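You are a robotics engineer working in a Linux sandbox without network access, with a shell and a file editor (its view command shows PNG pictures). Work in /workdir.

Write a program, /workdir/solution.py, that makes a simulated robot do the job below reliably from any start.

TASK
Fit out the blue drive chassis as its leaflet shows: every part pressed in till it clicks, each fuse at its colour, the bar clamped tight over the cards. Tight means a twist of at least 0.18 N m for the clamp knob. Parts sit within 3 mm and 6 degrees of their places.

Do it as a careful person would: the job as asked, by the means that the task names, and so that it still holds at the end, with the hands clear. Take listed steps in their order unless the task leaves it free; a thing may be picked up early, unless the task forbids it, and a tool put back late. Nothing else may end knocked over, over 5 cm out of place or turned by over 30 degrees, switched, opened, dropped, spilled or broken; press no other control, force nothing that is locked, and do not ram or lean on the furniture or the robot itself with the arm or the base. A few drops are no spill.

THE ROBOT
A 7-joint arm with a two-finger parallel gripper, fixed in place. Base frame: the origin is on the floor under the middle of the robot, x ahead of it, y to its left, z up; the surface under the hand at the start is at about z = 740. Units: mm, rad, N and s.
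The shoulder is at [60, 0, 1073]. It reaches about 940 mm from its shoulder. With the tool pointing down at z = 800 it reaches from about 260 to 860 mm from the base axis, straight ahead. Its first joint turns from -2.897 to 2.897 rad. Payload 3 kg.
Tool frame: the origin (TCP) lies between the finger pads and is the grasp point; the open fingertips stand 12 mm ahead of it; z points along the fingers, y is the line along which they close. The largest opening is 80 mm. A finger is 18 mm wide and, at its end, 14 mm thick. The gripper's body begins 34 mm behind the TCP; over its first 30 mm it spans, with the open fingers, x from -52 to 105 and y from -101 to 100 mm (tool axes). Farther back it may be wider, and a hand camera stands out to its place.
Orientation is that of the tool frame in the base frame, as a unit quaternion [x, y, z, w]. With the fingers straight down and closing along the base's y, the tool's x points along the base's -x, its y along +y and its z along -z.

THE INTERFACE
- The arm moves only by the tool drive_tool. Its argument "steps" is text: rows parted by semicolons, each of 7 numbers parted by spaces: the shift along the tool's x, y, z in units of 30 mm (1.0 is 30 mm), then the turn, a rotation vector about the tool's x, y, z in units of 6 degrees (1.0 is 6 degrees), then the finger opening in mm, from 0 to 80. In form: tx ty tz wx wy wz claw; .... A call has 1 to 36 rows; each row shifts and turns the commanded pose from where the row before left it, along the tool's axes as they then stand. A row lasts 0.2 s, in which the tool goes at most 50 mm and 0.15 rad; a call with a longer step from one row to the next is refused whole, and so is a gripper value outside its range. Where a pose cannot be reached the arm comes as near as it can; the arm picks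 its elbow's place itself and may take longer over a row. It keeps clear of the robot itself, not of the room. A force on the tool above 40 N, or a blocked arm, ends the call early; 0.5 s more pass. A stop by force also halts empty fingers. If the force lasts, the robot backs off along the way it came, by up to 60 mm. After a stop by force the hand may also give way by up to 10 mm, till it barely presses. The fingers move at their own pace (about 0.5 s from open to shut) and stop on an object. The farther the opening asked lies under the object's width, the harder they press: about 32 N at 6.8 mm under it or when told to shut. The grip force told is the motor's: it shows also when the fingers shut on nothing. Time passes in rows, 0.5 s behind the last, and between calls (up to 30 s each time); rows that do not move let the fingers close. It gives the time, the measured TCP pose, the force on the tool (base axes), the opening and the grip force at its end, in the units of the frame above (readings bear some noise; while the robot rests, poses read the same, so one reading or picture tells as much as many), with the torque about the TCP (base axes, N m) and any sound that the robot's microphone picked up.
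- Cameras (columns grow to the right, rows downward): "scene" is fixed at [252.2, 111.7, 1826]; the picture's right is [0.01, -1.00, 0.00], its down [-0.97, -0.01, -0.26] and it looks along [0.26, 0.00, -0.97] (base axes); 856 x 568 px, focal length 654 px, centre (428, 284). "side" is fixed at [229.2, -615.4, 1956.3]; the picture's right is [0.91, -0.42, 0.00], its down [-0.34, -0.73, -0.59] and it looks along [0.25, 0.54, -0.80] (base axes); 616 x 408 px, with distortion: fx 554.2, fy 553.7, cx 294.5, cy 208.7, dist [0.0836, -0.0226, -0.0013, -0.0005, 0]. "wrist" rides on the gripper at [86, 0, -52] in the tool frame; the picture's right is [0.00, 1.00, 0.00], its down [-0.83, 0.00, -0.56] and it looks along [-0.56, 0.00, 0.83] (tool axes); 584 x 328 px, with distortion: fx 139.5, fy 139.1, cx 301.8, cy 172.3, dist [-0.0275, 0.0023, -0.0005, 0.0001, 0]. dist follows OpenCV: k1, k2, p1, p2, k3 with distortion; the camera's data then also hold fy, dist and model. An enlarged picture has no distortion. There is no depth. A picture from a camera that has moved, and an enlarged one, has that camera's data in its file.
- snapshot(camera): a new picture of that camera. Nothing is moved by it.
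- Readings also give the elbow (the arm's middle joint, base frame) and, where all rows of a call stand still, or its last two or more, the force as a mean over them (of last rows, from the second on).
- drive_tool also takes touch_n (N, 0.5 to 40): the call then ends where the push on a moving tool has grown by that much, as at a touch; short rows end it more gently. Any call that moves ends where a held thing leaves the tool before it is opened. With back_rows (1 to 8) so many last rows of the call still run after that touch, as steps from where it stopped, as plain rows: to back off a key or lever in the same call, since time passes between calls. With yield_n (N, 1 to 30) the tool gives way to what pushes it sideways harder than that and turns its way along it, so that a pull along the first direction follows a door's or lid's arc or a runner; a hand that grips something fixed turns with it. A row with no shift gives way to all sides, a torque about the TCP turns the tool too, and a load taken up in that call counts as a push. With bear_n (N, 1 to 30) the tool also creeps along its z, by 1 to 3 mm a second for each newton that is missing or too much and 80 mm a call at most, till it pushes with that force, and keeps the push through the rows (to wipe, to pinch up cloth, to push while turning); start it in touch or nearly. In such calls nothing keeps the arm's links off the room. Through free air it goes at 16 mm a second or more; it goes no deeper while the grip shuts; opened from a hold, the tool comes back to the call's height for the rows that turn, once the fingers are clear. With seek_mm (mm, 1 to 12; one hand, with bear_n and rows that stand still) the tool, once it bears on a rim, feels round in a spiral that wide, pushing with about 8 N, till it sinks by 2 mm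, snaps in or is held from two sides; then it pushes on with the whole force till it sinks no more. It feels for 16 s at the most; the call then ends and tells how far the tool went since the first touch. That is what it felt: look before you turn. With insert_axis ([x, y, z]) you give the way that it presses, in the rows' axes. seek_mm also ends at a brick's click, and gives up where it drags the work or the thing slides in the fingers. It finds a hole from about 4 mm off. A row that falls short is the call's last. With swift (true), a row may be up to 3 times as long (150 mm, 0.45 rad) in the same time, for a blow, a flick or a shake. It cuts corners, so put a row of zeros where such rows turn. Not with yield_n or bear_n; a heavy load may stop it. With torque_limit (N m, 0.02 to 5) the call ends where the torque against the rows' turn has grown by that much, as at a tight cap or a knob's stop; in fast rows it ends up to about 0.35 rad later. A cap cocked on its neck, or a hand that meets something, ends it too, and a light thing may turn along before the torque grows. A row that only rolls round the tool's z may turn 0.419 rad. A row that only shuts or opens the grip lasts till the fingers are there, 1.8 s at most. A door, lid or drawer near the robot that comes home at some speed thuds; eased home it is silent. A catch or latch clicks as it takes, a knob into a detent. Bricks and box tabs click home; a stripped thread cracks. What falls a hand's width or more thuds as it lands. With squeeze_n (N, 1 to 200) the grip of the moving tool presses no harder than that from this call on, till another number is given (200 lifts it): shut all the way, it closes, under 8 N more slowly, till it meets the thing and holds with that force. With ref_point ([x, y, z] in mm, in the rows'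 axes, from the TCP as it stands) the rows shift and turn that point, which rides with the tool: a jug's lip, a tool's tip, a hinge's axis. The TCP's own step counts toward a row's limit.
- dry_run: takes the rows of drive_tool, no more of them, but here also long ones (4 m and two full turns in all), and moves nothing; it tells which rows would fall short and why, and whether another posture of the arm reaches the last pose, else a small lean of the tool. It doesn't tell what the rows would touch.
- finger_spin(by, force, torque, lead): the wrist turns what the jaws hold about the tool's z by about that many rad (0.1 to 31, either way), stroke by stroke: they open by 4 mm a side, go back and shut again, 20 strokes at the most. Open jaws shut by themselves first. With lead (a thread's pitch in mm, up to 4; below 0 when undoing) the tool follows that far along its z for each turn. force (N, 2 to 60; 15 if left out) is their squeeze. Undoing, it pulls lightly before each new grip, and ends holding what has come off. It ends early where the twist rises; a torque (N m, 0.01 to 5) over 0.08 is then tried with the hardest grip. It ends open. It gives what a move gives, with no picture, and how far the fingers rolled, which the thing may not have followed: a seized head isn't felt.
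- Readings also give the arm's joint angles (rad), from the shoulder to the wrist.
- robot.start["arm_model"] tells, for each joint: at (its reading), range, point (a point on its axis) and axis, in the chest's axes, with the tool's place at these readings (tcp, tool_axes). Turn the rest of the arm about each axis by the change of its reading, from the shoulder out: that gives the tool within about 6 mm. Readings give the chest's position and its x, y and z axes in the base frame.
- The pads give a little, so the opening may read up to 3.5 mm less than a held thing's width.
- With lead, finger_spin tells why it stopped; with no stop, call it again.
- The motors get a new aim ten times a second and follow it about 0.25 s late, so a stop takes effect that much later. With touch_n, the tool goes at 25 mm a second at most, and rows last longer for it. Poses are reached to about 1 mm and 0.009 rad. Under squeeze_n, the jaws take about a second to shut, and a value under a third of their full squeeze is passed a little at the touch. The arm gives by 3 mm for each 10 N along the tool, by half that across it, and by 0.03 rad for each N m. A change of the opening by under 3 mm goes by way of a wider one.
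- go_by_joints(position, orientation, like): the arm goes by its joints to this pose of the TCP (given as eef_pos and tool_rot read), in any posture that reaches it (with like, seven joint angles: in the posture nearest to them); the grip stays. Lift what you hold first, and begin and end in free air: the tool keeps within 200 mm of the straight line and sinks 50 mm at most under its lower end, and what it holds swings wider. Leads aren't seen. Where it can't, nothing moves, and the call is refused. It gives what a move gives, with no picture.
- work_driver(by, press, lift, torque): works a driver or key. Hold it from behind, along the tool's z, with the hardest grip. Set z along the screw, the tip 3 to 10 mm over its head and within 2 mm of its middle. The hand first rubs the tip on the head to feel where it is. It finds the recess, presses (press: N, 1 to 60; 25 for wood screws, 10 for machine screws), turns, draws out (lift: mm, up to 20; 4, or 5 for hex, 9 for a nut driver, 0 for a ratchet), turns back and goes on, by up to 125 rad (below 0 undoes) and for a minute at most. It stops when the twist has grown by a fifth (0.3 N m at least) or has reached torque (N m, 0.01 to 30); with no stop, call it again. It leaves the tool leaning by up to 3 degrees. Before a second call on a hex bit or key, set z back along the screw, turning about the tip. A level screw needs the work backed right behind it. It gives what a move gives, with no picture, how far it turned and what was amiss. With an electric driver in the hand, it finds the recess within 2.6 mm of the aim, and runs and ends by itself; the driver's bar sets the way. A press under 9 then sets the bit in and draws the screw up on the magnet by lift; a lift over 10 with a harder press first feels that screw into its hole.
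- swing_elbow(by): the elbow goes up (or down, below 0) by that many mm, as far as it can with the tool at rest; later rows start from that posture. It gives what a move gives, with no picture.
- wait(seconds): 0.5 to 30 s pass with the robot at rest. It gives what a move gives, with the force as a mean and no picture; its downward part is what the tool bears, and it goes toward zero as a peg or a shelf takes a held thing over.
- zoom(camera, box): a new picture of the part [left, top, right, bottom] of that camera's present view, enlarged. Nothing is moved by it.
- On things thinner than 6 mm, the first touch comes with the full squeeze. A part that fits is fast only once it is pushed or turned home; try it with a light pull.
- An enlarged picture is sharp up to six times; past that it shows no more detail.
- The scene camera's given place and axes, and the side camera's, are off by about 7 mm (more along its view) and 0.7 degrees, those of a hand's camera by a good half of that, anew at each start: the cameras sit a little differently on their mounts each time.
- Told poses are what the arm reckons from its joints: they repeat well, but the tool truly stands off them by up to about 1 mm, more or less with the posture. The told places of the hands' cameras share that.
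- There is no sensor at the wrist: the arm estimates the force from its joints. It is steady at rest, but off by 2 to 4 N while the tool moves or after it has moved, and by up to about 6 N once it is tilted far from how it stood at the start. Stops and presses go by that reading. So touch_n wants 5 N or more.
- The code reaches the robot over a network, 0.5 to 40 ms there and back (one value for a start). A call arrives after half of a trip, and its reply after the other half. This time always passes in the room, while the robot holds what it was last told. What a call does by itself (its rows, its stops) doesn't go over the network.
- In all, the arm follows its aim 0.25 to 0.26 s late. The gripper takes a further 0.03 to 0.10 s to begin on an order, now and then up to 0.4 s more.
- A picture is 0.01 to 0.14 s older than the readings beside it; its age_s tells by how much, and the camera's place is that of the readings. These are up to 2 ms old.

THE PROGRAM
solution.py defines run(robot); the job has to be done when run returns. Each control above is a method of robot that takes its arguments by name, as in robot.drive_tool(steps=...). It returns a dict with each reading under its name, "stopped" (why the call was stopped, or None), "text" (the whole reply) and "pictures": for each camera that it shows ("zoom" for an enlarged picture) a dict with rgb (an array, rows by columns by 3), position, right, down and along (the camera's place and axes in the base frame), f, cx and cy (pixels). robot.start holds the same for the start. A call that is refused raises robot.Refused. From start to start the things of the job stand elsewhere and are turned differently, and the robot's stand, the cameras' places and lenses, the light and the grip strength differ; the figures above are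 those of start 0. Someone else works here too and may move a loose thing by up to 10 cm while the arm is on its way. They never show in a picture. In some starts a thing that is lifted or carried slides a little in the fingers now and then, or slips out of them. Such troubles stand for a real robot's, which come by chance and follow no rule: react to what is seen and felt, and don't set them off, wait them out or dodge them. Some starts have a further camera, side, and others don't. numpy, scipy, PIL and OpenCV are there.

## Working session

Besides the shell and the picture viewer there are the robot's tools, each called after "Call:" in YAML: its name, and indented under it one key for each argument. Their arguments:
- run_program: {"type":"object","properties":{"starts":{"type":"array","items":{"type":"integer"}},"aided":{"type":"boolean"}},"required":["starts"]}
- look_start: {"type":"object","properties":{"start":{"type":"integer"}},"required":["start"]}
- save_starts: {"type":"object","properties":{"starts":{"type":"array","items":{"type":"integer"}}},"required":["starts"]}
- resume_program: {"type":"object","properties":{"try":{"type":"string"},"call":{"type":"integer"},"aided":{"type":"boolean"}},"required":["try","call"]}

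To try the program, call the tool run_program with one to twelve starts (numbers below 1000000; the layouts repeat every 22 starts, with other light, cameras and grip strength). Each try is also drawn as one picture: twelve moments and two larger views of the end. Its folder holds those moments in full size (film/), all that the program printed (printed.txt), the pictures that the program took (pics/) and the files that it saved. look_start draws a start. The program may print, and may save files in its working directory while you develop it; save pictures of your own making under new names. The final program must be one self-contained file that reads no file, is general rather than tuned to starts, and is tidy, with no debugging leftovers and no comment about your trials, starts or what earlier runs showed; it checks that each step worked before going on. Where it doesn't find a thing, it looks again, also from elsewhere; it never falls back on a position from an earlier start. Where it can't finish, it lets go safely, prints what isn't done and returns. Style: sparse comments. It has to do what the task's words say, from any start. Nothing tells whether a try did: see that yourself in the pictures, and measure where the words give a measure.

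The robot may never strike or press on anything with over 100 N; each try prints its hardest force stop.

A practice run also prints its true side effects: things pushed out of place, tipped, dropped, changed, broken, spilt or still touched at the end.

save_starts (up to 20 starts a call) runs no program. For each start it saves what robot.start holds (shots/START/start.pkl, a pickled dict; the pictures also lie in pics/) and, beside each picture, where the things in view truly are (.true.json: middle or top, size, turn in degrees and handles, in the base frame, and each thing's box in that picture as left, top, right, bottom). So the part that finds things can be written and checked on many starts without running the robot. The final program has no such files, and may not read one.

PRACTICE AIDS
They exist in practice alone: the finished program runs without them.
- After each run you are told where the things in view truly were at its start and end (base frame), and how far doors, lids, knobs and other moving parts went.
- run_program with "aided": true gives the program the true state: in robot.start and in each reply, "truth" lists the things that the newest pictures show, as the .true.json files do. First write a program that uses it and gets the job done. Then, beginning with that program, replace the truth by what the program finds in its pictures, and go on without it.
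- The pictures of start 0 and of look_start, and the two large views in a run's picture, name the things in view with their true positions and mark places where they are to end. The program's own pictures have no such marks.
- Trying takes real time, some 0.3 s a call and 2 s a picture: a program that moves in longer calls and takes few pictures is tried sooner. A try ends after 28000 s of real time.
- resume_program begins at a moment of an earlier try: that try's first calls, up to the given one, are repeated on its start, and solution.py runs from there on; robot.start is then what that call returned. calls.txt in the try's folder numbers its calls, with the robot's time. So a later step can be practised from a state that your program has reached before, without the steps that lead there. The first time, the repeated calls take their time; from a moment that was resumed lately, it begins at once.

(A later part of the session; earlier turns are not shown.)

Call:
run_program:
  starts: [11]
  aided: true

```text
start 11: the program ran to its end; ended at 1 s after 20 calls; force stops 0; side effects: none; picture: runs/003_start11/film.png
truly, at the start (base frame, mm): retaining bar middle [547.0, 210.0, 756.0], turned -96.0 degrees; main card middle [717.0, 439.0, 788.0], turned -73.0 degrees; axis card middle [701.0, 493.0, 788.0], turned -73.0 degrees; axis card middle [735.0, 378.0, 788.0], turned -73.0 degrees; axis card middle [709.0, 465.0, 788.0], turned -73.0 degrees; axis card middle [726.0, 407.0, 788.0], turned -73.0 degrees; yellow fuse middle [597.0, -89.0, 763.0], turned -91.0 degrees; green fuse middle [596.0, -135.0, 763.0], turned -91.0 degrees; orange fuse middle [595.0, 10.0, 744.0], turned -85.0 degrees; relay middle [903.0, -94.0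, 758.0], turned 178.0 degrees; relay middle [497.0, -16.0, 758.0], turned -148.0 degrees; terminal block middle [837.0, -141.0, 754.0], turned 8.0 degrees; terminal block middle [627.0, -223.0, 754.0], turned 29.0 degrees; terminal block middle [491.0, 145.0, 754.0], turned -23.0 degrees; terminal block middle [528.0, -97.0, 754.0], turned -27.0 degrees; clamp knob middle [556.0, 400.0, 748.0], turned -178.0 degrees
truly, at the end (base frame, mm): retaining bar middle [547.0, 210.0, 756.0], turned -96.0 degrees; main card middle [717.0, 439.0, 788.0], turned -73.0 degrees; axis card middle [701.0, 493.0, 788.0], turned -73.0 degrees; axis card middle [735.0, 378.0, 788.0], turned -73.0 degrees; axis card middle [709.0, 465.0, 788.0], turned -73.0 degrees; axis card middle [726.0, 407.0, 788.0], turned -73.0 degrees; yellow fuse middle [597.0, -89.0, 763.0], turned -91.0 degrees; green fuse middle [596.0, -135.0, 763.0], turned -91.0 degrees; orange fuse middle [595.0, 10.0, 744.0], turned -85.0 degrees; relay middle [903.0, -94.0, 758.0], turned 178.0 degrees; relay middle [497.0, -16.0, 758.0], turned -148.0 degrees; terminal block middle [837.0, -141.0, 754.0], turned 8.0 degrees; terminal block middle [627.0, -223.0, 754.0], turned 29.0 degrees; terminal block middle [491.0, 145.0, 754.0], turned -23.0 degrees; terminal block middle [528.0, -97.0, 754.0], turned -27.0 degrees; clamp knob middle [556.0, 400.0, 748.0], turned -178.0 degrees
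[-0.0498, -0.9988,  0.    ]), 'down': array([-0.9084,  0.0453, -0.4156]), 'along': array([ 0.4151, -0.0207, -0.9095]), 'f': 4099.1, 'cx': -152.6, 'cy': -164.1, 'age_s': 0.056, 'rgb': (568, 856, 3)}
2.86 times; it has an f, cx and cy of its own {'position': array([ 157.6,  331.5, 1096.2]), 'right': array([-1.4e-03,  1.0e+00,  3.0e-04]), 'down': array([0.8273, 0.001 , 0.5617]), 'along': array([ 0.5617,  0.0011, -0.8273]), 'f': 398.5, 'cx': 297.4, 'cy': 211.4, 'age_s': 0.036, 'rgb': (327, 584, 3)}
0.91 times; it has an f, cx and cy of its own {'position': array([ 157.6,  331.5, 1096.2]), 'right': array([-1.4e-03,  1.0e+00,  3.0e-04]), 'down': array([0.8273, 0.001 , 0.5617]), 'along': array([ 0.5617,  0.0011, -0.8273]), 'f': 127.5, 'cx': 301.7, 'cy': 171.1, 'age_s': 0.022, 'rgb': (327, 584, 3)}
3.24 times; it has an f, cx and cy of its own {'position': array([ 157.6,  331.5, 1096.2]), 'right': array([-1.4e-03,  1.0e+00,  3.0e-04]), 'down': array([0.8273, 0.001 , 0.5617]), 'along': array([ 0.5617,  0.001 , -0.8273]), 'f': 451.3, 'cx': 297.9, 'cy': 237.0, 'age_s': 0.042, 'rgb': (327, 584, 3)}
time_s: 1.4
eef_pos: [244.7, 332.1, 1043.3]
tool_rot: [0.0, 1.0, 0.0, 0.0]
ft_force: [-1.2, 0.4, 0.0]
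mean force: [-0.92, 0.23, 0.01]
ft_torque: [-0.01, -0.09, -0.05]
gripper_width: 40.0
gripper_force: 0.0
joint angles: [1.044, -0.485, 0.017, 2.635, 0.01, 0.993, 1.054]
elbow: [21.1, -64.1, 1391.0]
joints allow a turn about the tool's z of: [1.396, -5.585]
chest position: [-0.1, 0.1, 1073.0]
chest axes: [[1.0, 0.0, 0.0], [0.0, 1.0, 0.0], [0.0, 0.0, 1.0]] dict_keys(['stopped', 'text', 'time_s', 'eef_pos', 'tool_rot', 'ft_force', 'mean force', 'ft_torque', 'gripper_width', 'gripper_force', 'joint angles', 'elbow', "joints allow a turn about the tool's z of", 'chest position', 'chest axes', 'truth', 'pictures']) dict_keys([])
would fall short: row 2 (row 2: the arm is stretched; short by 350.0 mm and 0.0 rad; no clear posture reaches the last pose from here) dict_keys(['stopped', 'text', 'would fall short', 'truth', 'pictures'])
['Refused', '__class__', '__delattr__', '__dict__', '__dir__', '__doc__', '__eq__', '__firstlineno__', '__format__', '__ge__', '__getattr__', '__getattribute__', '__getstate__', '__gt__', '__hash__', '__init__', '__init_subclass__', '__le__', '__lt__', '__module__', '__ne__', '__new__', '__reduce__', '__reduce_ex__', '__repr__', '__setattr__', '__sizeof__', '__static_attributes__', '__str__', '__subclasshook__', '__weakref__', '_answer', '_n', 'start']
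```

```bash
cd /workdir; ls -R runs/003_start11; cat runs/003_start11/calls.txt; head -c 1500 runs/003_start11/printed.txt; grep -o '^[0-9.]* times' runs/003_start11/printed.txt
cat > mont.py <<'EOF'
import sys,cv2,numpy as np
out=sys.argv[1]; cols=int(sys.argv[2]); fs=sys.argv[3:]
ims=[cv2.imread(f) for f in fs]
h=max(i.shape[0] for i in ims); w=max(i.shape[1] for i in ims)
rows=(len(ims)+cols-1)//cols
M=np.zeros((rows*h,cols*w,3),np.uint8)
for k,i in enumerate(ims):
    r,c=divmod(k,cols); M[r*h:r*h+i.shape[0],c*w:c*w+i.shape[1]]=i
    cv2.putText(M,fs[k].split('/')[-1][:-4],(c*w+3,r*h+12),0,0.45,(255,0,255),1)
cv2.imwrite(out,M)
EOF
P=runs/003_start11/pics; python3 mont.py pics/a.png 2 $(ls $P/*zoom.png | sed -n 2,5p); python3 mont.py pics/b.png 2 $(ls $P/*zoom.png | sed -n 7,10p);  python3 mont.py pics/c.png 2 $(ls $P/*zoom.png | sed -n 11,14p)
```

```text
runs/003_start11:
calls.txt
film
film.png
pics
printed.txt
solution.py

runs/003_start11/film:
00_0s.png
01_0s.png
02_0s.png
03_0s.png
04_0s.png
05_0s.png
06_1s.png
07_1s.png
08_1s.png
09_1s.png
10_1s.png
11_1s.png

runs/003_start11/pics:
000_scene.json
000_scene.png
000_side.json
000_side.png
000_wrist.json
000_wrist.png
001_zoom.json
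001_zoom.png
002_zoom.json
002_zoom.png
003_zoom.json
003_zoom.png
004_zoom.json
004_zoom.png
005_zoom.json
005_zoom.png
006_zoom.json
006_zoom.png
007_zoom.json
007_zoom.png
008_zoom.json
008_zoom.png
009_zoom.json
009_zoom.png
010_zoom.json
010_zoom.png
011_zoom.json
011_zoom.png
012_zoom.json
012_zoom.png
013_zoom.json
013_zoom.png
014_zoom.json
014_zoom.png
015_zoom.json
015_zoom.png
016_zoom.json
016_zoom.png
017_zoom.json
017_zoom.png
018_zoom.json
018_zoom.png
1 0.1 s zoom
2 0.1 s zoom
3 0.1 s zoom
4 0.1 s zoom
5 0.1 s zoom
6 0.2 s zoom
7 0.2 s zoom
8 0.2 s zoom
9 0.3 s zoom
10 0.3 s zoom
11 0.3 s zoom
12 0.3 s zoom
13 0.4 s zoom
14 0.4 s zoom
15 0.4 s zoom
16 0.5 s zoom
17 0.5 s zoom
18 0.5 s zoom
19 1.4 s drive_tool
20 1.4 s dry_run
[{'name': 'retaining bar', 'centre': [547.0, 210.0, 756.0], 'size': [248.0, 20.0, 8.0], 'yaw': -96.0, 'tilt': 0, 'foot_top_z': [752.0, 760.0]}, {'name': 'main card', 'centre': [717.0, 439.0, 788.0], 'size': [12.0, 76.0, 84.0], 'yaw': -73.0, 'tilt': 2, 'foot_top_z': [746.0, 830.0]}, {'name': 'axis card', 'centre': [701.0, 493.0, 788.0], 'size': [17.0, 76.0, 84.0], 'yaw': -73.0, 'tilt': 2, 'foot_top_z': [746.0, 830.0]}, {'name': 'axis card', 'centre': [735.0, 378.0, 788.0], 'size': [17.0, 76.0, 84.0], 'yaw': -73.0, 'tilt': 2, 'foot_top_z': [746.0, 830.0]}, {'name': 'axis card', 'centre': [709.0, 465.0, 788.0], 'size': [17.0, 76.0, 84.0], 'yaw': -73.0, 'tilt': 2, 'foot_top_z': [746.0, 830.0]}, {'name': 'axis card', 'centre': [726.0, 407.0, 788.0], 'size': [17.0, 76.0, 84.0], 'yaw': -73.0, 'tilt': 2, 'foot_top_z': [746.0, 830.0]}, {'name': 'yellow fuse', 'centre': [597.0, -89.0, 763.0], 'size': [9.0, 29.0, 32.0], 'yaw': -91.0, 'tilt': 0, 'foot_top_z': [747.0, 779.0]}, {'name': 'green fuse', 'centre': [596.0, -135.0, 763.0], 'size': [9.0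, 29.0, 32.0], 'yaw': -91.0, 'tilt': 0, 'foot_top_z': [747.0, 779.0]}, {'name': 'orange fuse', 'centre': [595.0, 10.0, 744.0], 'size': [9.0, 29.0, 32.0], 'yaw': -85.0, 'tilt': 90, 'foot_top_z': [740.0, 749.0]}, {'name': 'relay', 'centre': [903.0, -94.0, 758.0], 'size': [28.0, 28.0, 36.0], 'yaw': 178.0, 'tilt': 0, 'foot_top_z': [740.0, 775.0]}, {'name': 'relay', 'centre': [497.0, -16.0, 758.0], 'size': [28.0, 28.0, 36.0], 'yaw': -148.0, 'tilt': 0, '2.99 times
6.31 times
6.31 times
6.31 times
6.31 times
4.27 times
8.48 times
8.48 times
8.48 times
8.48 times
5.68 times
4.37 times
3.89 times
8.48 times
6.31 times
2.86 times
0.91 times
3.24 times
```

View /workdir/pics/a.png

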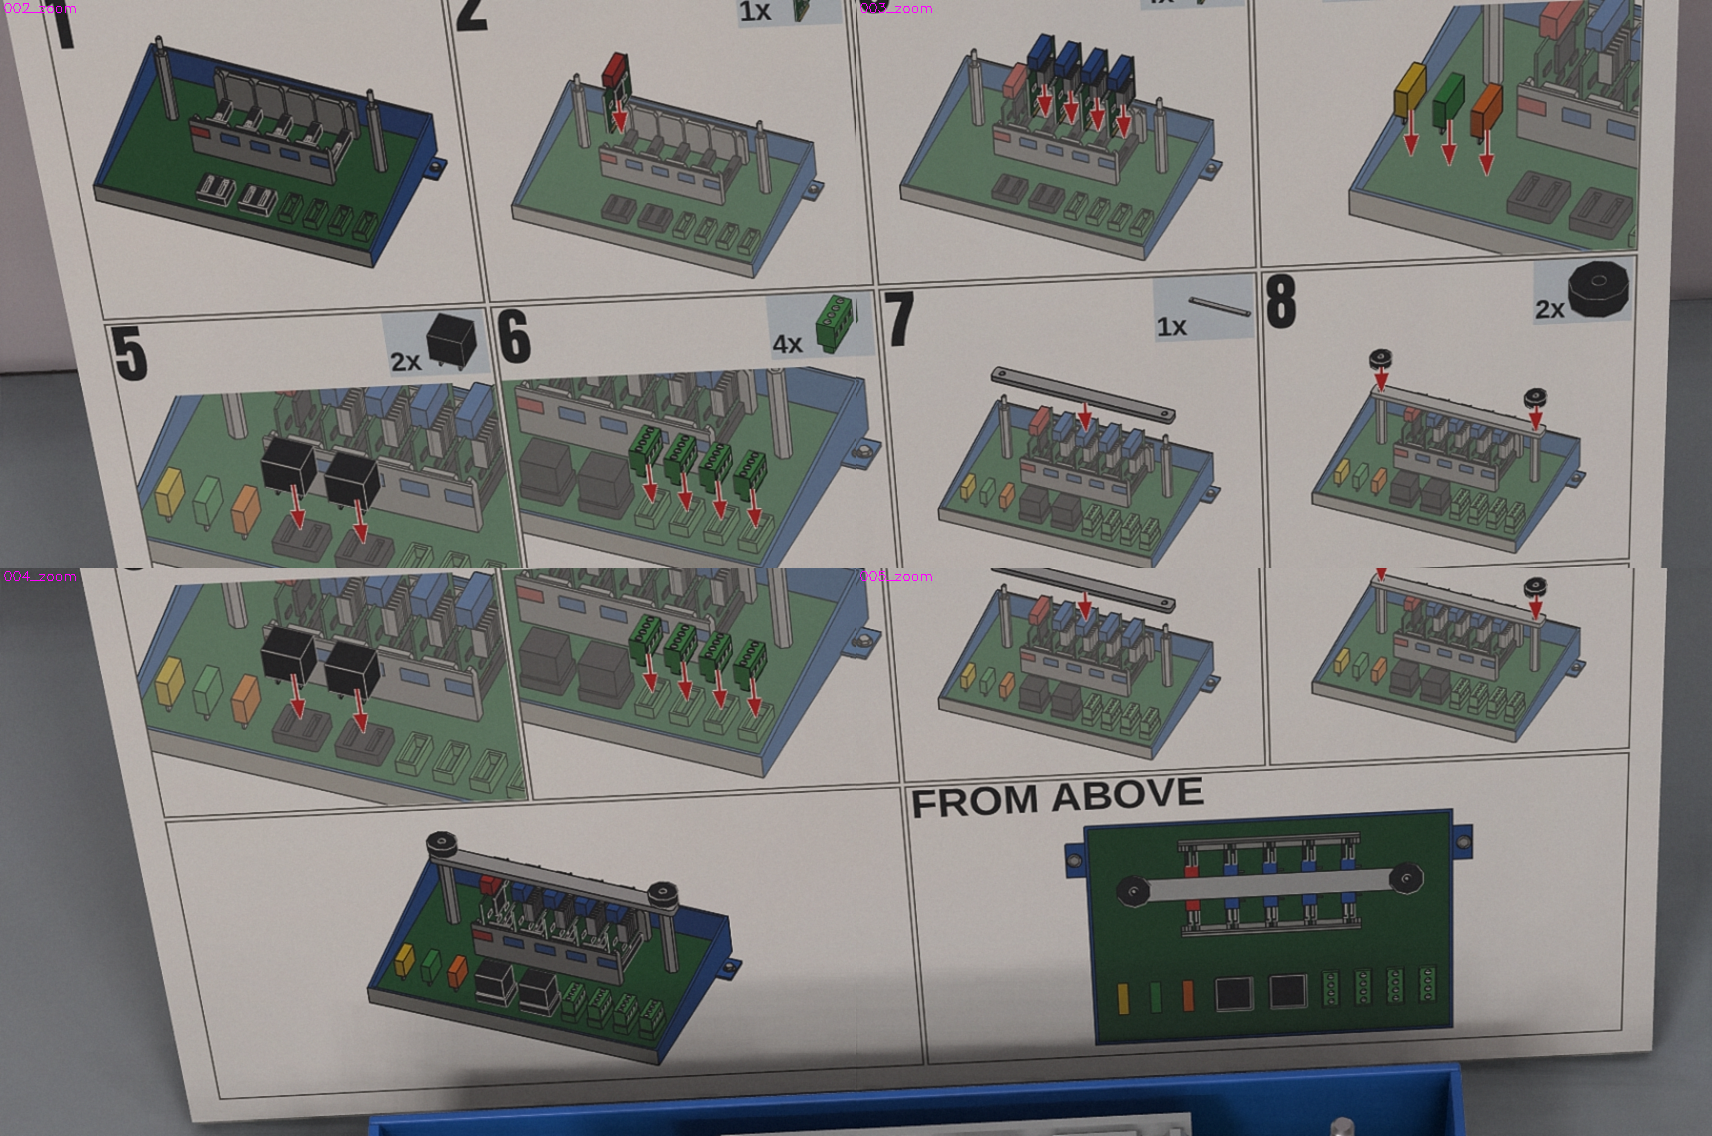

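View /workdir/pics/b.png

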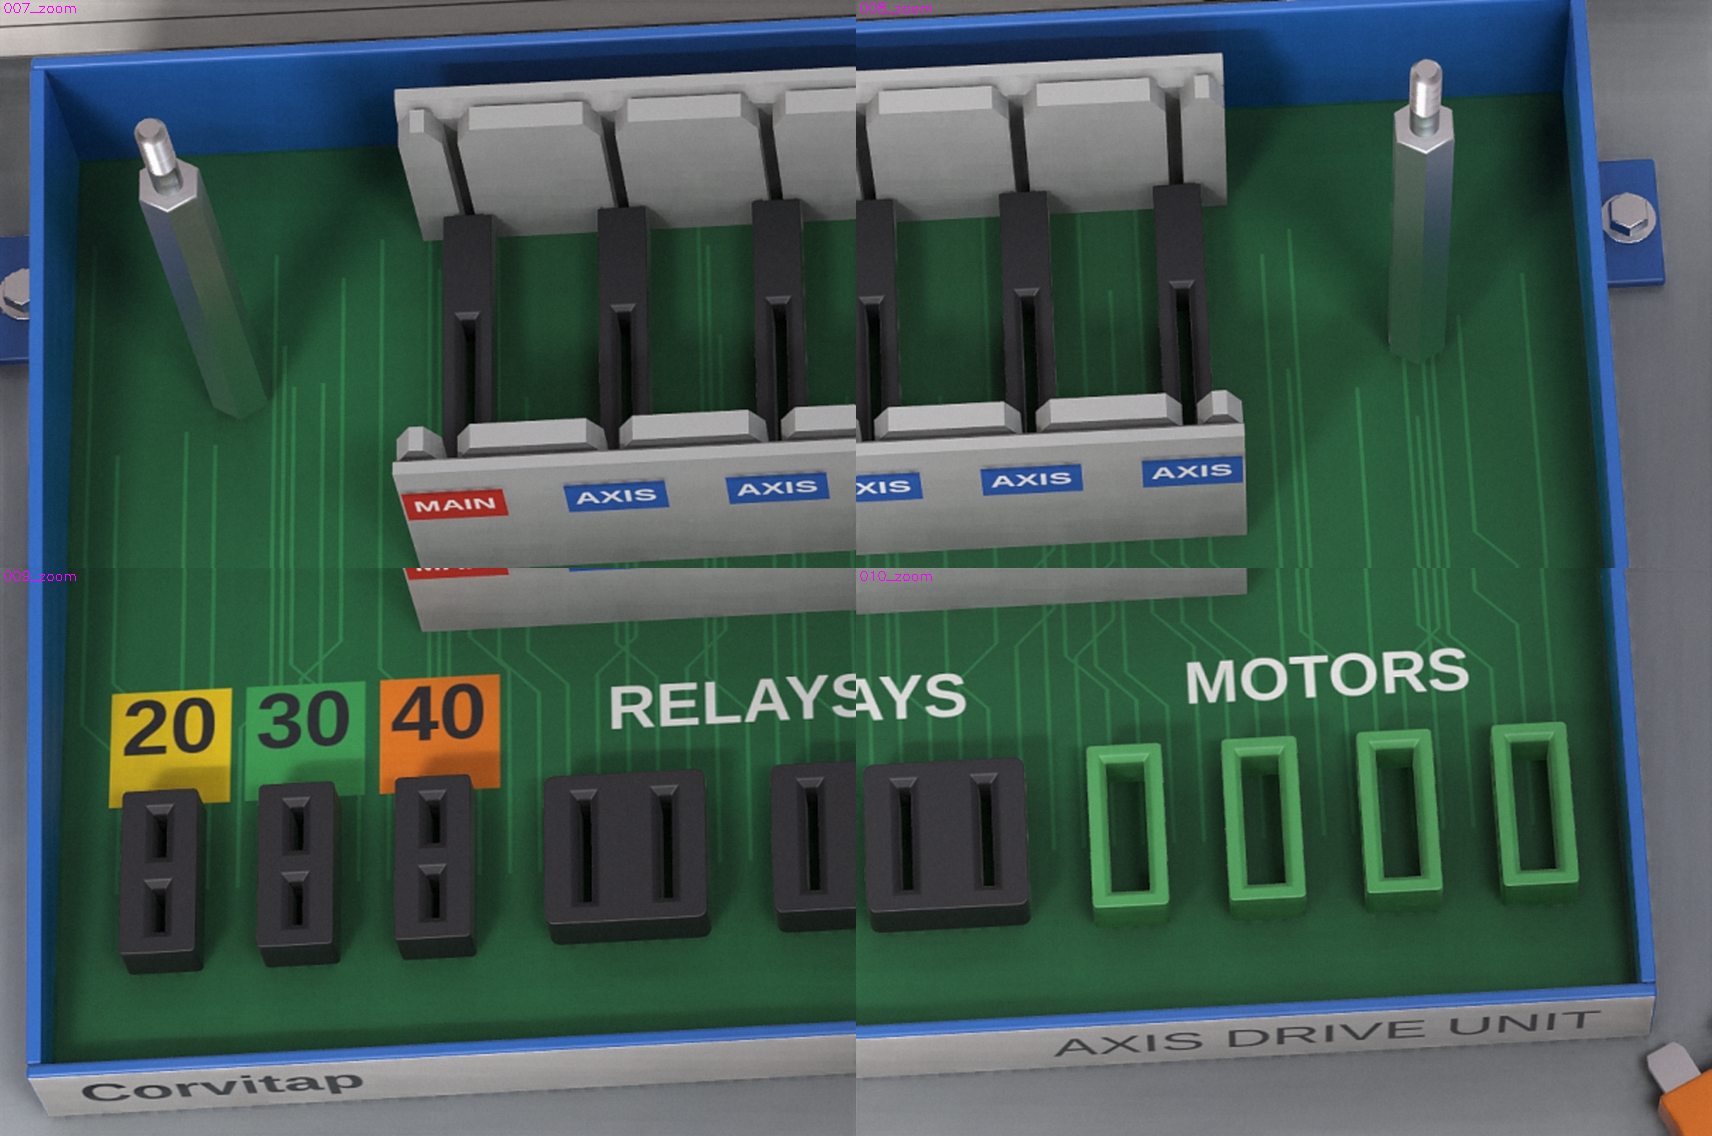

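View /workdir/pics/c.png

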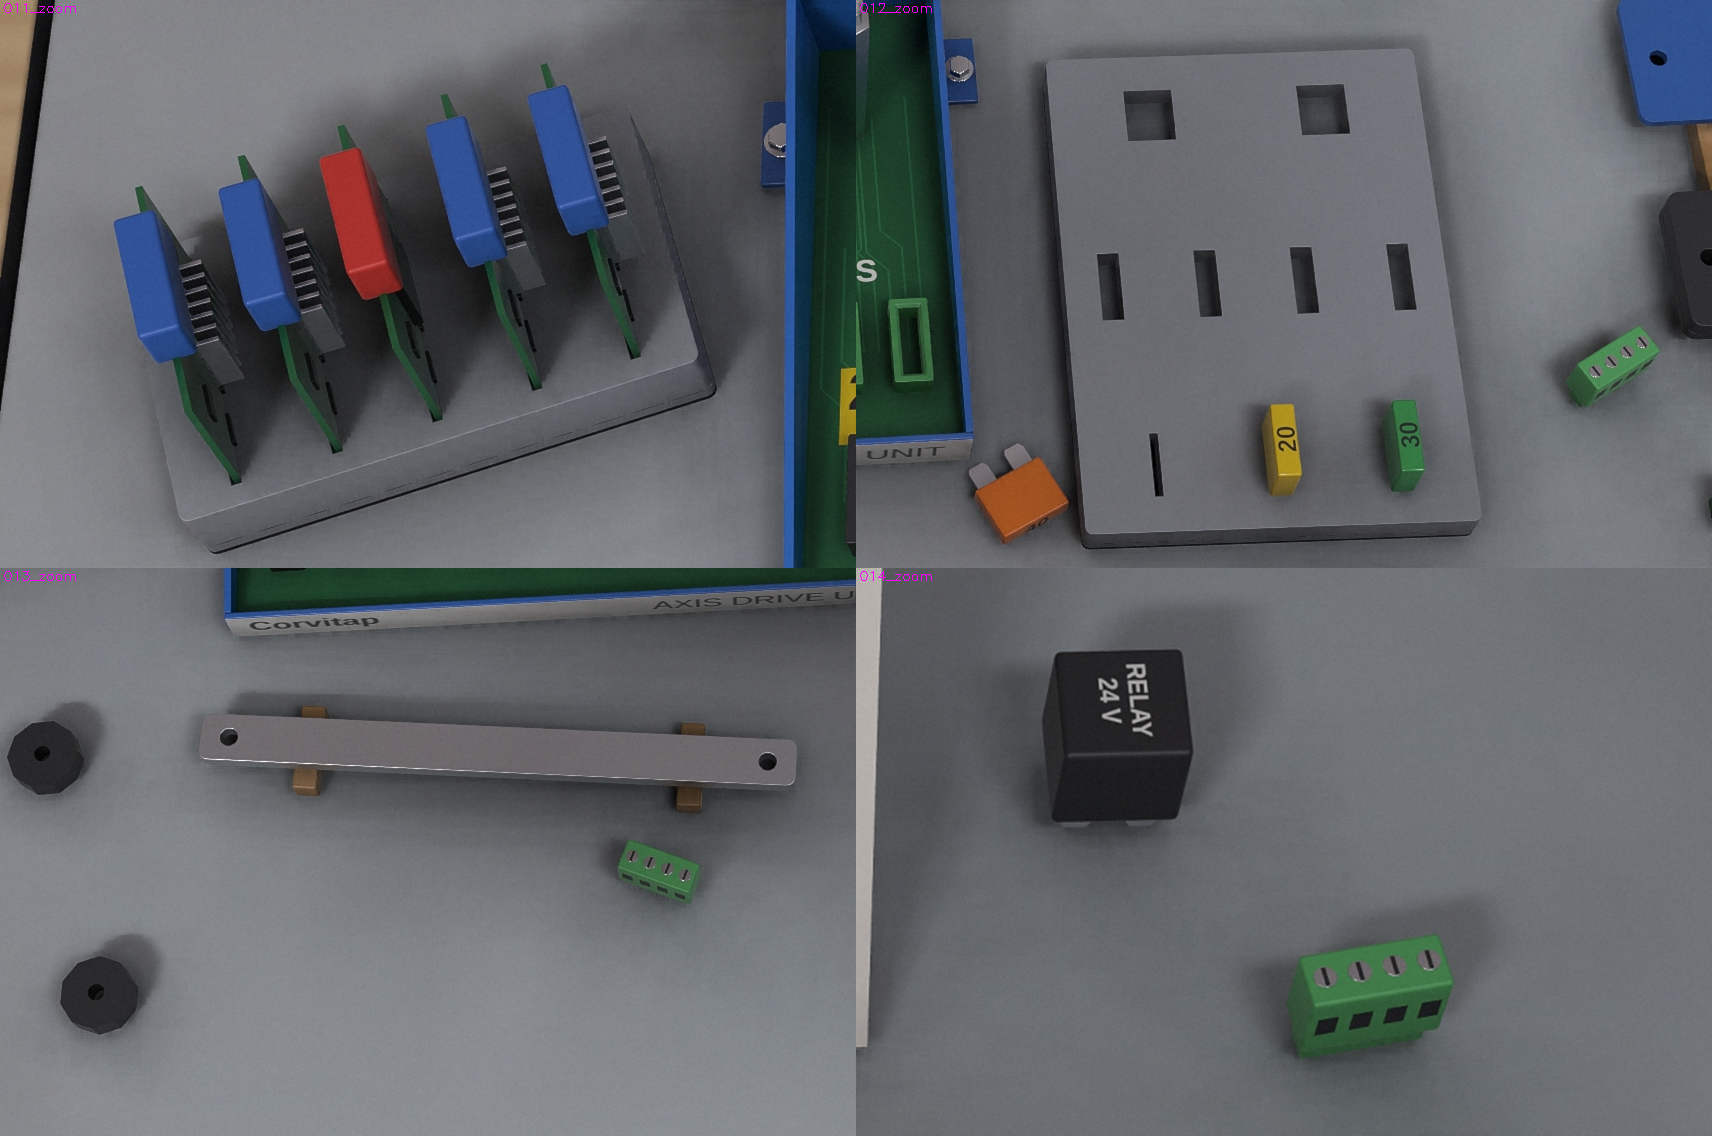

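```bash
cd /workdir; cat > solution.py <<'EOF'
import numpy as np, time
from scipy.spatial.transform import Rotation as Rot
def proj(p,X):
    d=np.array(X)-p['position']
    return np.array([d@p['right'],d@p['down']])/(d@p['along'])*p['f']+[p['cx'],p['cy']]
def run(robot):
    sc=robot.start['pictures']['scene']
    P=np.array([480.,150,1150])
    v=sc['position']-P; v/=np.linalg.norm(v)
    z=np.array([0,-1.,0]); z-=v*(z@v); z/=np.linalg.norm(z)
    for name,(x,y) in dict(a=(np.cross(v,z),v),b=(v,np.cross(z,v)),c=(-v,np.cross(z,-v))).items():
        R=np.column_stack([x,y,z])
        try:
            r=robot.go_by_joints(position=P.tolist(),orientation=Rot.from_matrix(R).as_quat().tolist())
        except robot.Refused as e:
            print(e); continue
        print(name,r['text'])
        for w in (80,0):
            r=robot.drive_tool(steps=f'0 0 0 0 0 0 {w};0 0 0 0 0 0 {w}')
            print(r['eef_pos'],r['tool_rot'],r['gripper_width'])
            if w==80:
                c=proj(sc,P-z*100)
                robot.zoom(camera='scene',box=[c[0]-210,c[1]-140,c[0]+210,c[1]+140])
            c=proj(sc,P-z*20)
            robot.zoom(camera='scene',box=[c[0]-90,c[1]-60,c[0]+90,c[1]+60])
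    r=robot.snapshot(camera='wrist')
    r=robot.zoom(camera='wrist',box=[215,190,390,290])
    r=robot.drive_tool(steps=f'0 0 0 0 0 0 30;0 0 0 0 0 0 30')
    r=robot.zoom(camera='wrist',box=[215,190,390,290])
    r=robot.drive_tool(steps=f'0 0 0 0 0 0 80;0 0 0 0 0 0 80')
    r=robot.zoom(camera='wrist',box=[175,160,430,300])
EOF
```

```text
(no output)
```

Call:
run_program:
  starts: [11]

```text
start 11: the program ran to its end; ended at 22 s after 24 calls; force stops 0; side effects: none; picture: runs/004_start11/film.png
truly, at the start (base frame, mm): retaining bar middle [547.0, 210.0, 756.0], turned -96.0 degrees; main card middle [717.0, 439.0, 788.0], turned -73.0 degrees; axis card middle [701.0, 493.0, 788.0], turned -73.0 degrees; axis card middle [735.0, 378.0, 788.0], turned -73.0 degrees; axis card middle [709.0, 465.0, 788.0], turned -73.0 degrees; axis card middle [726.0, 407.0, 788.0], turned -73.0 degrees; yellow fuse middle [597.0, -89.0, 763.0], turned -91.0 degrees; green fuse middle [596.0, -135.0, 763.0], turned -91.0 degrees; orange fuse middle [595.0, 10.0, 744.0], turned -85.0 degrees; relay middle [903.0, -94.0, 758.0], turned 178.0 degrees; relay middle [497.0, -16.0, 758.0], turned -148.0 degrees; terminal block middle [837.0, -141.0, 754.0], turned 8.0 degrees; terminal block middle [627.0, -223.0, 754.0], turned 29.0 degrees; terminal block middle [491.0, 145.0, 754.0], turned -23.0 degrees; terminal block middle [528.0, -97.0, 754.0], turned -27.0 degrees; clamp knob middle [556.0, 400.0, 748.0], turned -178.0 degrees
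truly, at the end (base frame, mm): retaining bar middle [547.0, 210.0, 756.0], turned -96.0 degrees; main card middle [717.0, 439.0, 788.0], turned -73.0 degrees; axis card middle [701.0, 493.0, 788.0], turned -73.0 degrees; axis card middle [735.0, 378.0, 788.0], turned -73.0 degrees; axis card middle [709.0, 465.0, 788.0], turned -73.0 degrees; axis card middle [726.0, 407.0, 788.0], turned -73.0 degrees; yellow fuse middle [597.0, -89.0, 763.0], turned -91.0 degrees; green fuse middle [596.0, -135.0, 763.0], turned -91.0 degrees; orange fuse middle [595.0, 10.0, 744.0], turned -85.0 degrees; relay middle [903.0, -94.0, 758.0], turned 178.0 degrees; relay middle [497.0, -16.0, 758.0], turned -148.0 degrees; terminal block middle [837.0, -141.0, 754.0], turned 8.0 degrees; terminal block middle [627.0, -223.0, 754.0], turned 29.0 degrees; terminal block middle [491.0, 145.0, 754.0], turned -23.0 degrees; terminal block middle [528.0, -97.0, 754.0], turned -27.0 degrees; clamp knob middle [556.0, 400.0, 748.0], turned -178.0 degrees
a time_s: 4.8
eef_pos: [480.4, 149.9, 1149.8]
tool_rot: [0.715, -0.135, 0.143, 0.671]
ft_force: [2.4, -0.8, 4.2]
ft_torque: [0.38, -0.1, -0.28]
gripper_width: 80.1
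gripper_force: 0.0
joint angles: [0.806, 0.166, -0.026, 2.0, -1.028, 2.133, -1.967]
elbow: [153.9, 95.0, 1371.2]
chest position: [-0.1, 0.1, 1073.0]
chest axes: [[1.0, 0.0, 0.0], [0.0, 1.0, 0.0], [0.0, 0.0, 1.0]]
[480.2, 150.1, 1149.6] [0.715, -0.135, 0.144, 0.671] 80.1
[480.2, 150.1, 1149.6] [0.715, -0.135, 0.144, 0.671] 0.0
b time_s: 9.9
eef_pos: [479.7, 150.3, 1149.9]
tool_rot: [-0.411, 0.601, -0.576, -0.372]
ft_force: [1.5, 0.9, 4.8]
ft_torque: [0.16, -0.1, 0.13]
gripper_width: 0.0
gripper_force: 28.9
joint angles: [1.026, 0.169, -0.257, 2.005, -1.011, 2.105, -0.41]
elbow: [146.1, 101.9, 1371.0]
chest position: [-0.1, 0.1, 1073.0]
chest axes: [[1.0, 0.0, 0.0], [0.0, 1.0, 0.0], [0.0, 0.0, 1.0]]
[479.8, 149.9, 1150.0] [-0.411, 0.601, -0.576, -0.372] 79.6
[479.8, 149.9, 1150.0] [-0.411, 0.601, -0.576, -0.372] 0.0
c time_s: 17.3
eef_pos: [480.2, 149.5, 1150.3]
tool_rot: [0.601, 0.408, -0.374, 0.577]
ft_force: [2.2, 0.8, 2.4]
ft_torque: [0.21, -0.13, -0.26]
gripper_width: 0.0
gripper_force: 29.4
joint angles: [-0.258, 0.386, 1.173, 1.967, -1.19, 2.4, -3.403]
elbow: [223.1, 36.0, 1353.9]
chest position: [-0.1, 0.1, 1073.0]
chest axes: [[1.0, 0.0, 0.0], [0.0, 1.0, 0.0], [0.0, 0.0, 1.0]]
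[480.1, 149.6, 1150.3] [0.601, 0.408, -0.374, 0.577] 79.6
[480.1, 149.6, 1150.3] [0.601, 0.408, -0.374, 0.577] 0.0
```

```bash
cd /workdir; P=runs/004_start11/pics; ls $P/*.png; cat > grid.py <<'EOF'
import cv2,json,numpy as np,glob
from scipy.spatial.transform import Rotation as Rot
P='runs/004_start11/pics'
fs=sorted(glob.glob(P+'/*zoom.png'))
poses=[([480.2,150.1,1149.6],[0.715,-0.135,0.144,0.671],0),([479.8,149.9,1150.0],[-0.411,0.601,-0.576,-0.372],1)]
def proj(p,X):
    d=np.array(X)-p['position']
    return np.array([d@p['right'],d@p['down']])/(d@p['along'])*p['f']+[p['cx'],p['cy']]
for k in range(6):
    im=cv2.imread(fs[k]); p=json.load(open(fs[k][:-3]+'json'))
    T,q,ax=poses[k//3]; R=Rot.from_quat(q).as_matrix()
    for a in range(-120,121,20):
        for z in range(-200,41,20):
            u=proj(p,T+R[:,ax]*a+R[:,2]*z)
            cv2.circle(im,tuple(np.round(u).astype(int)),2,(0,0,255) if a and z else (0,255,255),-1)
    cv2.imwrite(f'pics/g{k}.png',im)
EOF
python3 grid.py; python3 mont.py pics/a.png 2 pics/g0.png pics/g1.png pics/g3.png pics/g4.png; python3 mont.py pics/b.png 2 $(ls $P/*.png | tail -4)
```

```text
runs/004_start11/pics/000_scene.png
runs/004_start11/pics/000_side.png
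runs/004_start11/pics/000_wrist.png
runs/004_start11/pics/004_zoom.png
runs/004_start11/pics/005_zoom.png
runs/004_start11/pics/007_zoom.png
runs/004_start11/pics/011_zoom.png
runs/004_start11/pics/012_zoom.png
runs/004_start11/pics/014_zoom.png
runs/004_start11/pics/018_zoom.png
runs/004_start11/pics/019_zoom.png
runs/004_start11/pics/021_zoom.png
runs/004_start11/pics/022_wrist.png
runs/004_start11/pics/023_zoom.png
runs/004_start11/pics/025_zoom.png
runs/004_start11/pics/027_zoom.png
```

View /workdir/pics/a.png

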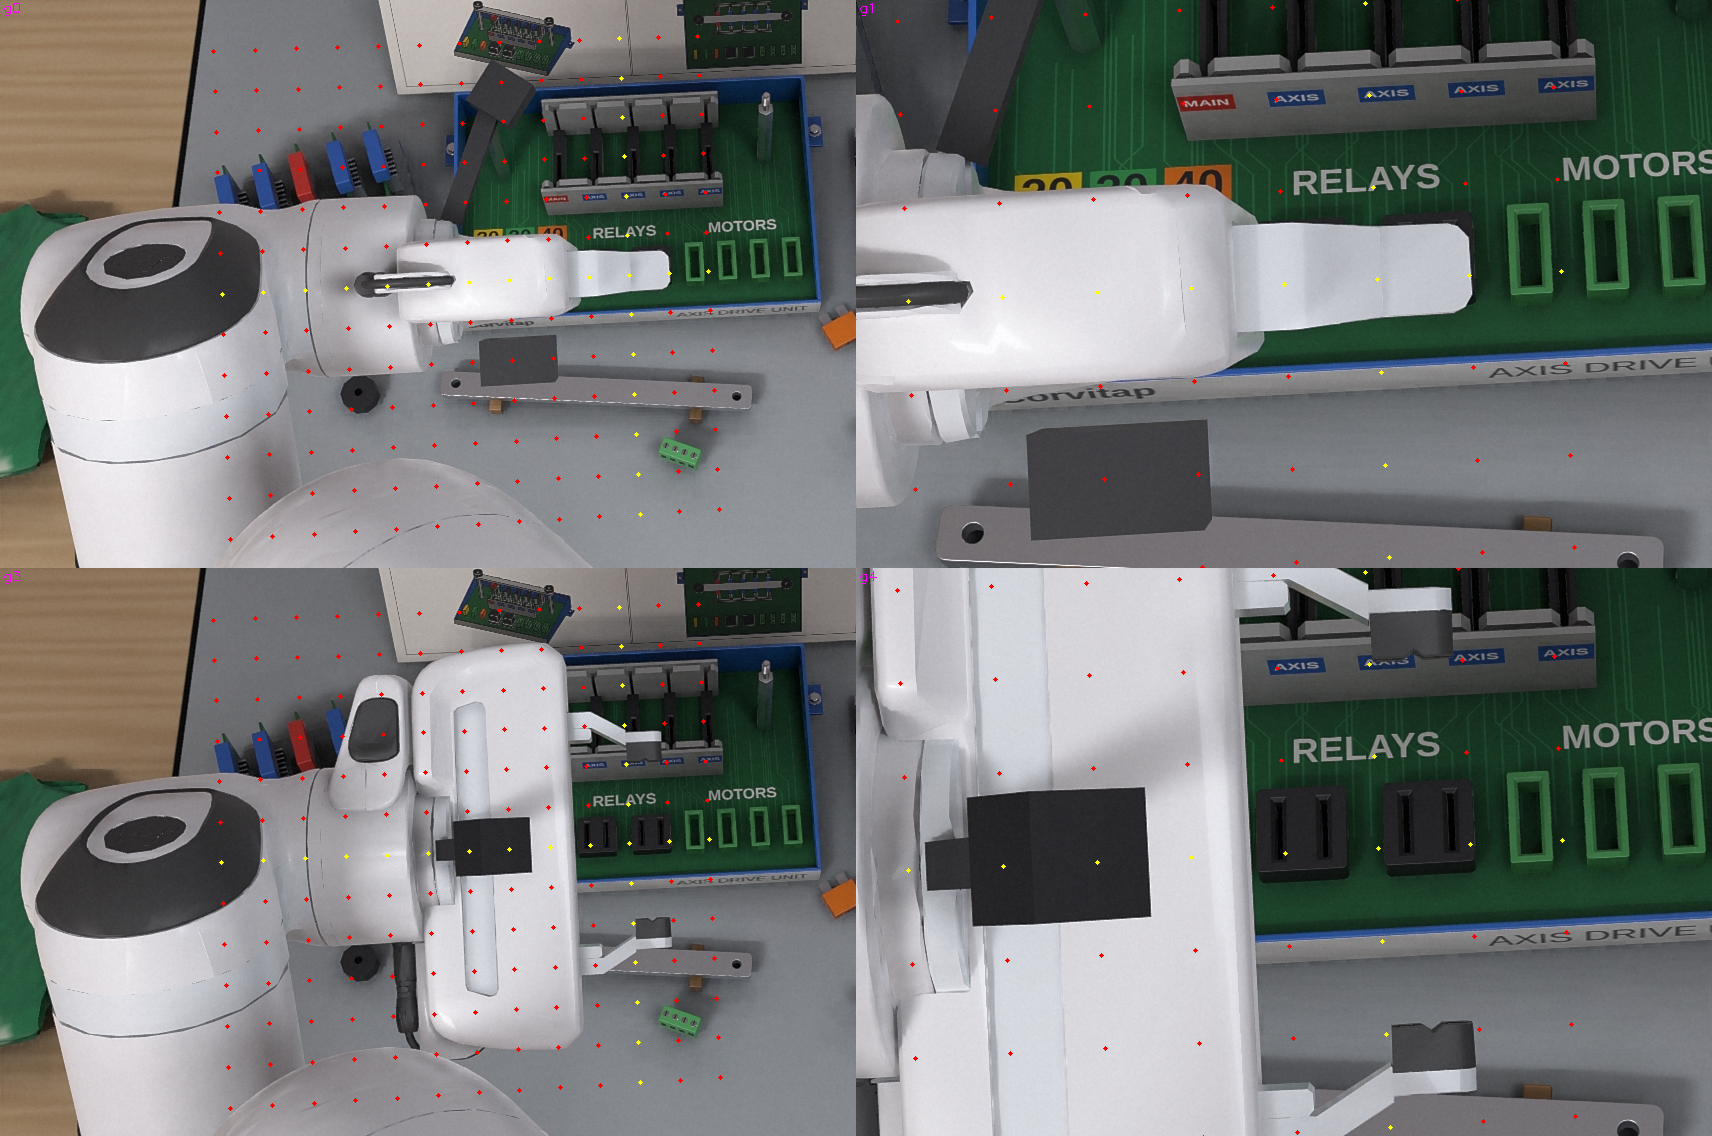

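View /workdir/pics/b.png

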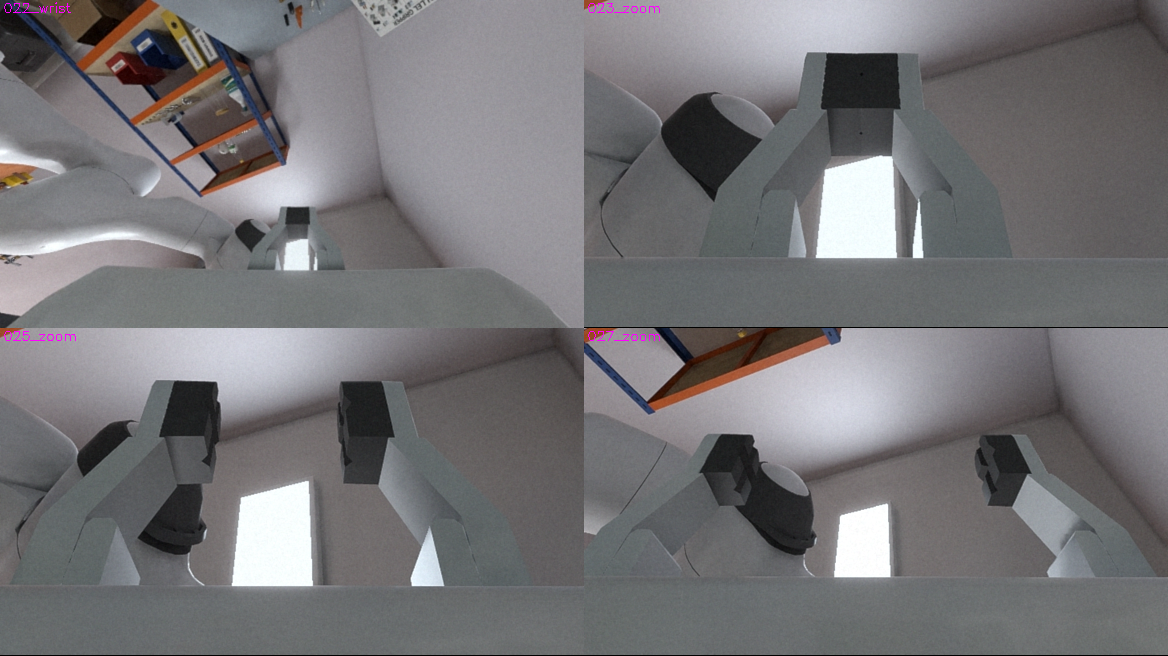

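```bash
cd /workdir; mkdir -p dev; cat > dev/base0.py <<'EOF'
import numpy as np, time, pickle
from scipy.spatial.transform import Rotation as Rot
def tf(R=np.eye(3),p=(0,0,0)):
    T=np.eye(4); T[:3,:3]=R; T[:3,3]=p; return T
def rx(a): return tf(Rot.from_rotvec([np.radians(a),0,0]).as_matrix())
def ry(a): return tf(Rot.from_rotvec([0,np.radians(a),0]).as_matrix())
def rz(a): return tf(Rot.from_rotvec([0,0,np.radians(a)]).as_matrix())
def tr(x,y,z): return tf(p=(x,y,z))
inv=np.linalg.inv
DOWN=ry(180)
def down(x,y,z,yaw=0,tilt=0): return tr(x,y,z)@rz(yaw)@DOWN@ry(tilt)
class Arm:
    def __init__(s,robot):
        s.r=robot; s.last=robot.start; s.w=robot.start['gripper_width']; s.cam=robot.start['pictures'].get('wrist') if robot.start.get('pictures') else None
    def pose(s): return tf(Rot.from_quat(s.last['tool_rot']).as_matrix(),s.last['eef_pos'])
    def rows(s,A,B,mm=40,deg=7,w=None):
        w=s.w if w is None else w
        D=inv(A)@B; rv=Rot.from_matrix(D[:3,:3]).as_rotvec()
        n=int(max(1,np.ceil(np.linalg.norm(D[:3,3])/mm),np.ceil(np.degrees(np.linalg.norm(rv))/deg)))
        out=[]
        for k in range(n):
            t=Rot.from_rotvec(rv*k/n).inv().apply(D[:3,3]/n)
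            out.append(' '.join(f'{v:.5f}' for v in [*(t/30),*(np.degrees(rv)/n/6),w]))
        return out
    def move(s,B,mm=40,deg=7,w=None,**kw):
        if w is not None: s.w=w
        rows=s.rows(s.pose(),B,mm,deg)
        for i in range(0,len(rows),36):
            s.last=s.r.drive_tool(steps=';'.join(rows[i:i+36]),**kw)
            if s.last['stopped']: print('stopped',s.last['stopped']); break
        return s.last
    def grip(s,w,n=2,**kw):
        s.w=w; s.last=s.r.drive_tool(steps=';'.join([f'0 0 0 0 0 0 {w}']*n),**kw); return s.last
    def err(s,B):
        D=inv(B)@s.pose(); return np.round(D[:3,3],2),np.round(np.degrees(Rot.from_matrix(D[:3,:3]).as_rotvec()),2)
    def zoom_at(s,X,k=6):
        p=s.cam
        C=s.pose()@tr(86,0,-52); R=s.pose()[:3,:3]
        d=R.T@(np.array(X)-C[:3,3])
        x=d[1]; y=d@[-.827,0,-.562]; z=d@[-.562,0,.827]
        x/=z;y/=z; r2=x*x+y*y; g=1+p['dist'][0]*r2+p['dist'][1]*r2*r2
        u=p['cx']+p['f']*x*g; v=p['cy']+p['fy']*y*g
        w,h=292/k,164/k
        u=np.clip(u,w,584-w); v=np.clip(v,h,328-h)
        return s.r.zoom(camera='wrist',box=[u-w,v-h,u+w,v+h])
EOF
cat dev/base0.py > solution.py; cat >> solution.py <<'EOF'
def run(robot):
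    a=Arm(robot)
    for B in [down(500,130,1000),down(510,130,1000),down(510,130,1000),down(510,131,1000),down(510,131,1000,2)]:
        a.move(B); print(a.err(B),a.last['time_s'])
    for i in range(3):
        a.grip(80); print(a.err(B))
    for i in range(5):
        a.last=robot.drive_tool(steps='0.01 0 0 0 0 0 80'); print(a.err(B))
    pts=[(640,220,760),(640,130,760),(640,40,760),(735,220,790),(735,130,780),(735,40,790)]
    for B in [down(720,130,920),down(620,130,900),down(700,200,920,-70),down(700,60,920,70),down(660,130,930,0,25),down(740,130,950,130),down(740,130,950,60)]:
        a.move(B); print(a.err(B),a.last['joint angles'],a.last['time_s'])
        a.zoom_at((690,130,760),2.2)
        for p in pts: a.zoom_at(p,5)
EOF
```

```text
(no output)
```

Call:
run_program:
  starts: [0]
  aided: true

```text
start 0: the program ran to its end; ended at 32 s after 69 calls; force stops 0; side effects: none; picture: runs/005_start0/film.png
truly, at the start (base frame, mm): retaining bar middle [558.0, 133.0, 756.0], turned -96.0 degrees; main card middle [719.0, 391.0, 788.0], turned -114.0 degrees; axis card middle [743.0, 443.0, 788.0], turned -114.0 degrees; axis card middle [694.0, 333.0, 788.0], turned -114.0 degrees; axis card middle [730.0, 416.0, 788.0], turned -114.0 degrees; axis card middle [706.0, 361.0, 788.0], turned -114.0 degrees; yellow fuse middle [610.0, -140.0, 763.0], turned -90.0 degrees; green fuse middle [674.0, -254.0, 744.0], turned 109.0 degrees; orange fuse middle [610.0, -94.0, 763.0], turned -90.0 degrees; relay middle [439.0, 80.0, 758.0], turned 102.0 degrees; relay middle [826.0, -104.0, 754.0], turned 121.0 degrees; terminal block middle [845.0, -181.0, 754.0], turned 106.0 degrees; terminal block middle [502.0, 16.0, 754.0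], turned 109.0 degrees; terminal block middle [485.0, -82.0, 754.0], turned 175.0 degrees; terminal block middle [527.0, -48.0, 754.0], turned 180.0 degrees; clamp knob middle [533.0, 450.0, 748.0], turned -83.0 degrees
truly, at the end (base frame, mm): retaining bar middle [558.0, 133.0, 756.0], turned -96.0 degrees; main card middle [719.0, 391.0, 788.0], turned -114.0 degrees; axis card middle [743.0, 443.0, 788.0], turned -114.0 degrees; axis card middle [694.0, 333.0, 788.0], turned -114.0 degrees; axis card middle [730.0, 416.0, 788.0], turned -114.0 degrees; axis card middle [706.0, 361.0, 788.0], turned -114.0 degrees; yellow fuse middle [610.0, -140.0, 763.0], turned -90.0 degrees; green fuse middle [674.0, -254.0, 744.0], turned 109.0 degrees; orange fuse middle [610.0, -94.0, 763.0], turned -90.0 degrees; relay middle [439.0, 80.0, 758.0], turned 102.0 degrees; relay middle [826.0, -104.0, 754.0], turned 121.0 degrees; terminal block middle [845.0, -181.0, 754.0], turned 106.0 degrees; terminal block middle [502.0, 16.0, 754.0], turned 109.0 degrees; terminal block middle [485.0, -82.0, 754.0], turned 175.0 degrees; terminal block middle [527.0, -48.0, 754.0], turned 180.0 degrees; clamp knob middle [533.0, 450.0, 748.0], turned -83.0 degrees
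(array([-0.4, -0.8,  0. ]), array([-0.11,  0.11, -0.11])) 2.2
(array([ 0.3,  0.3, -0.2]), array([0., 0., 0.])) 2.9
(array([0.5, 0.5, 0. ]), array([0., 0., 0.])) 3.6
(array([-0.6, -0.7, -0.2]), array([0., 0., 0.])) 4.3
(array([-0.1, -0. ,  1. ]), array([0.  , 0.  , 0.28])) 5.0
(array([0.69, 0.22, 0.4 ]), array([0.  , 0.  , 0.28]))
(array([0.69, 0.22, 0.4 ]), array([0.  , 0.  , 0.28]))
(array([0.69, 0.22, 0.4 ]), array([0.  , 0.  , 0.28]))
(array([0.69, 0.22, 0.4 ]), array([0.  , 0.  , 0.28]))
(array([0.69, 0.22, 0.4 ]), array([0.  , 0.  , 0.28]))
(array([0.69, 0.22, 0.4 ]), array([0.  , 0.  , 0.28]))
(array([1.4 , 0.15, 0.5 ]), array([0.  , 0.  , 0.28]))
(array([1.3 , 0.15, 0.5 ]), array([0.  , 0.  , 0.28]))
(array([0.4, 0.8, 0. ]), array([ 0.11,  0.11, -0.34])) [0.483, 0.567, -0.333, 1.696, 0.222, 0.918, 0.058] 12.9
(array([-0.1,  0.1,  0.5]), array([ 0.  , -0.23,  0.23])) [0.567, 0.335, -0.344, 2.126, 0.173, 0.702, 0.113] 14.2
(array([-0.15, -0.48,  0.4 ]), array([0.  , 0.  , 0.05])) [0.738, 0.595, -0.508, 1.707, 0.347, 0.929, 1.318] 16.8
(array([-0.97, -0.61,  0.2 ]), array([ 0.03,  0.16, -0.21])) [0.227, 0.463, -0.145, 1.836, 0.082, 0.848, -1.182] 21.6
(array([ 0.58, -0.3 , -0.06]), array([-0.16,  0.07,  0.2 ])) [0.398, 0.628, -0.269, 1.506, 0.222, 1.468, 0.075] 24.4
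(array([ 0.43,  0.1 , -0.4 ]), array([ 0.15,  0.06, -0.31])) [0.119, 0.559, 0.084, 1.592, -0.054, 0.99, -2.054] 28.9
(array([-0.01, -0.22, -0.1 ]), array([-0.14, -0.21,  0.25])) [0.295, 0.564, -0.129, 1.587, 0.089, 0.997, -0.906] 31.7
```

```bash
cd /workdir; P=runs/005_start0/pics; python3 mont.py pics/a.png 3 $(ls $P/*zoom.png | sed -n '1,7p;8p;15p;22p;29p;36p')
```

```text
(no output)
```

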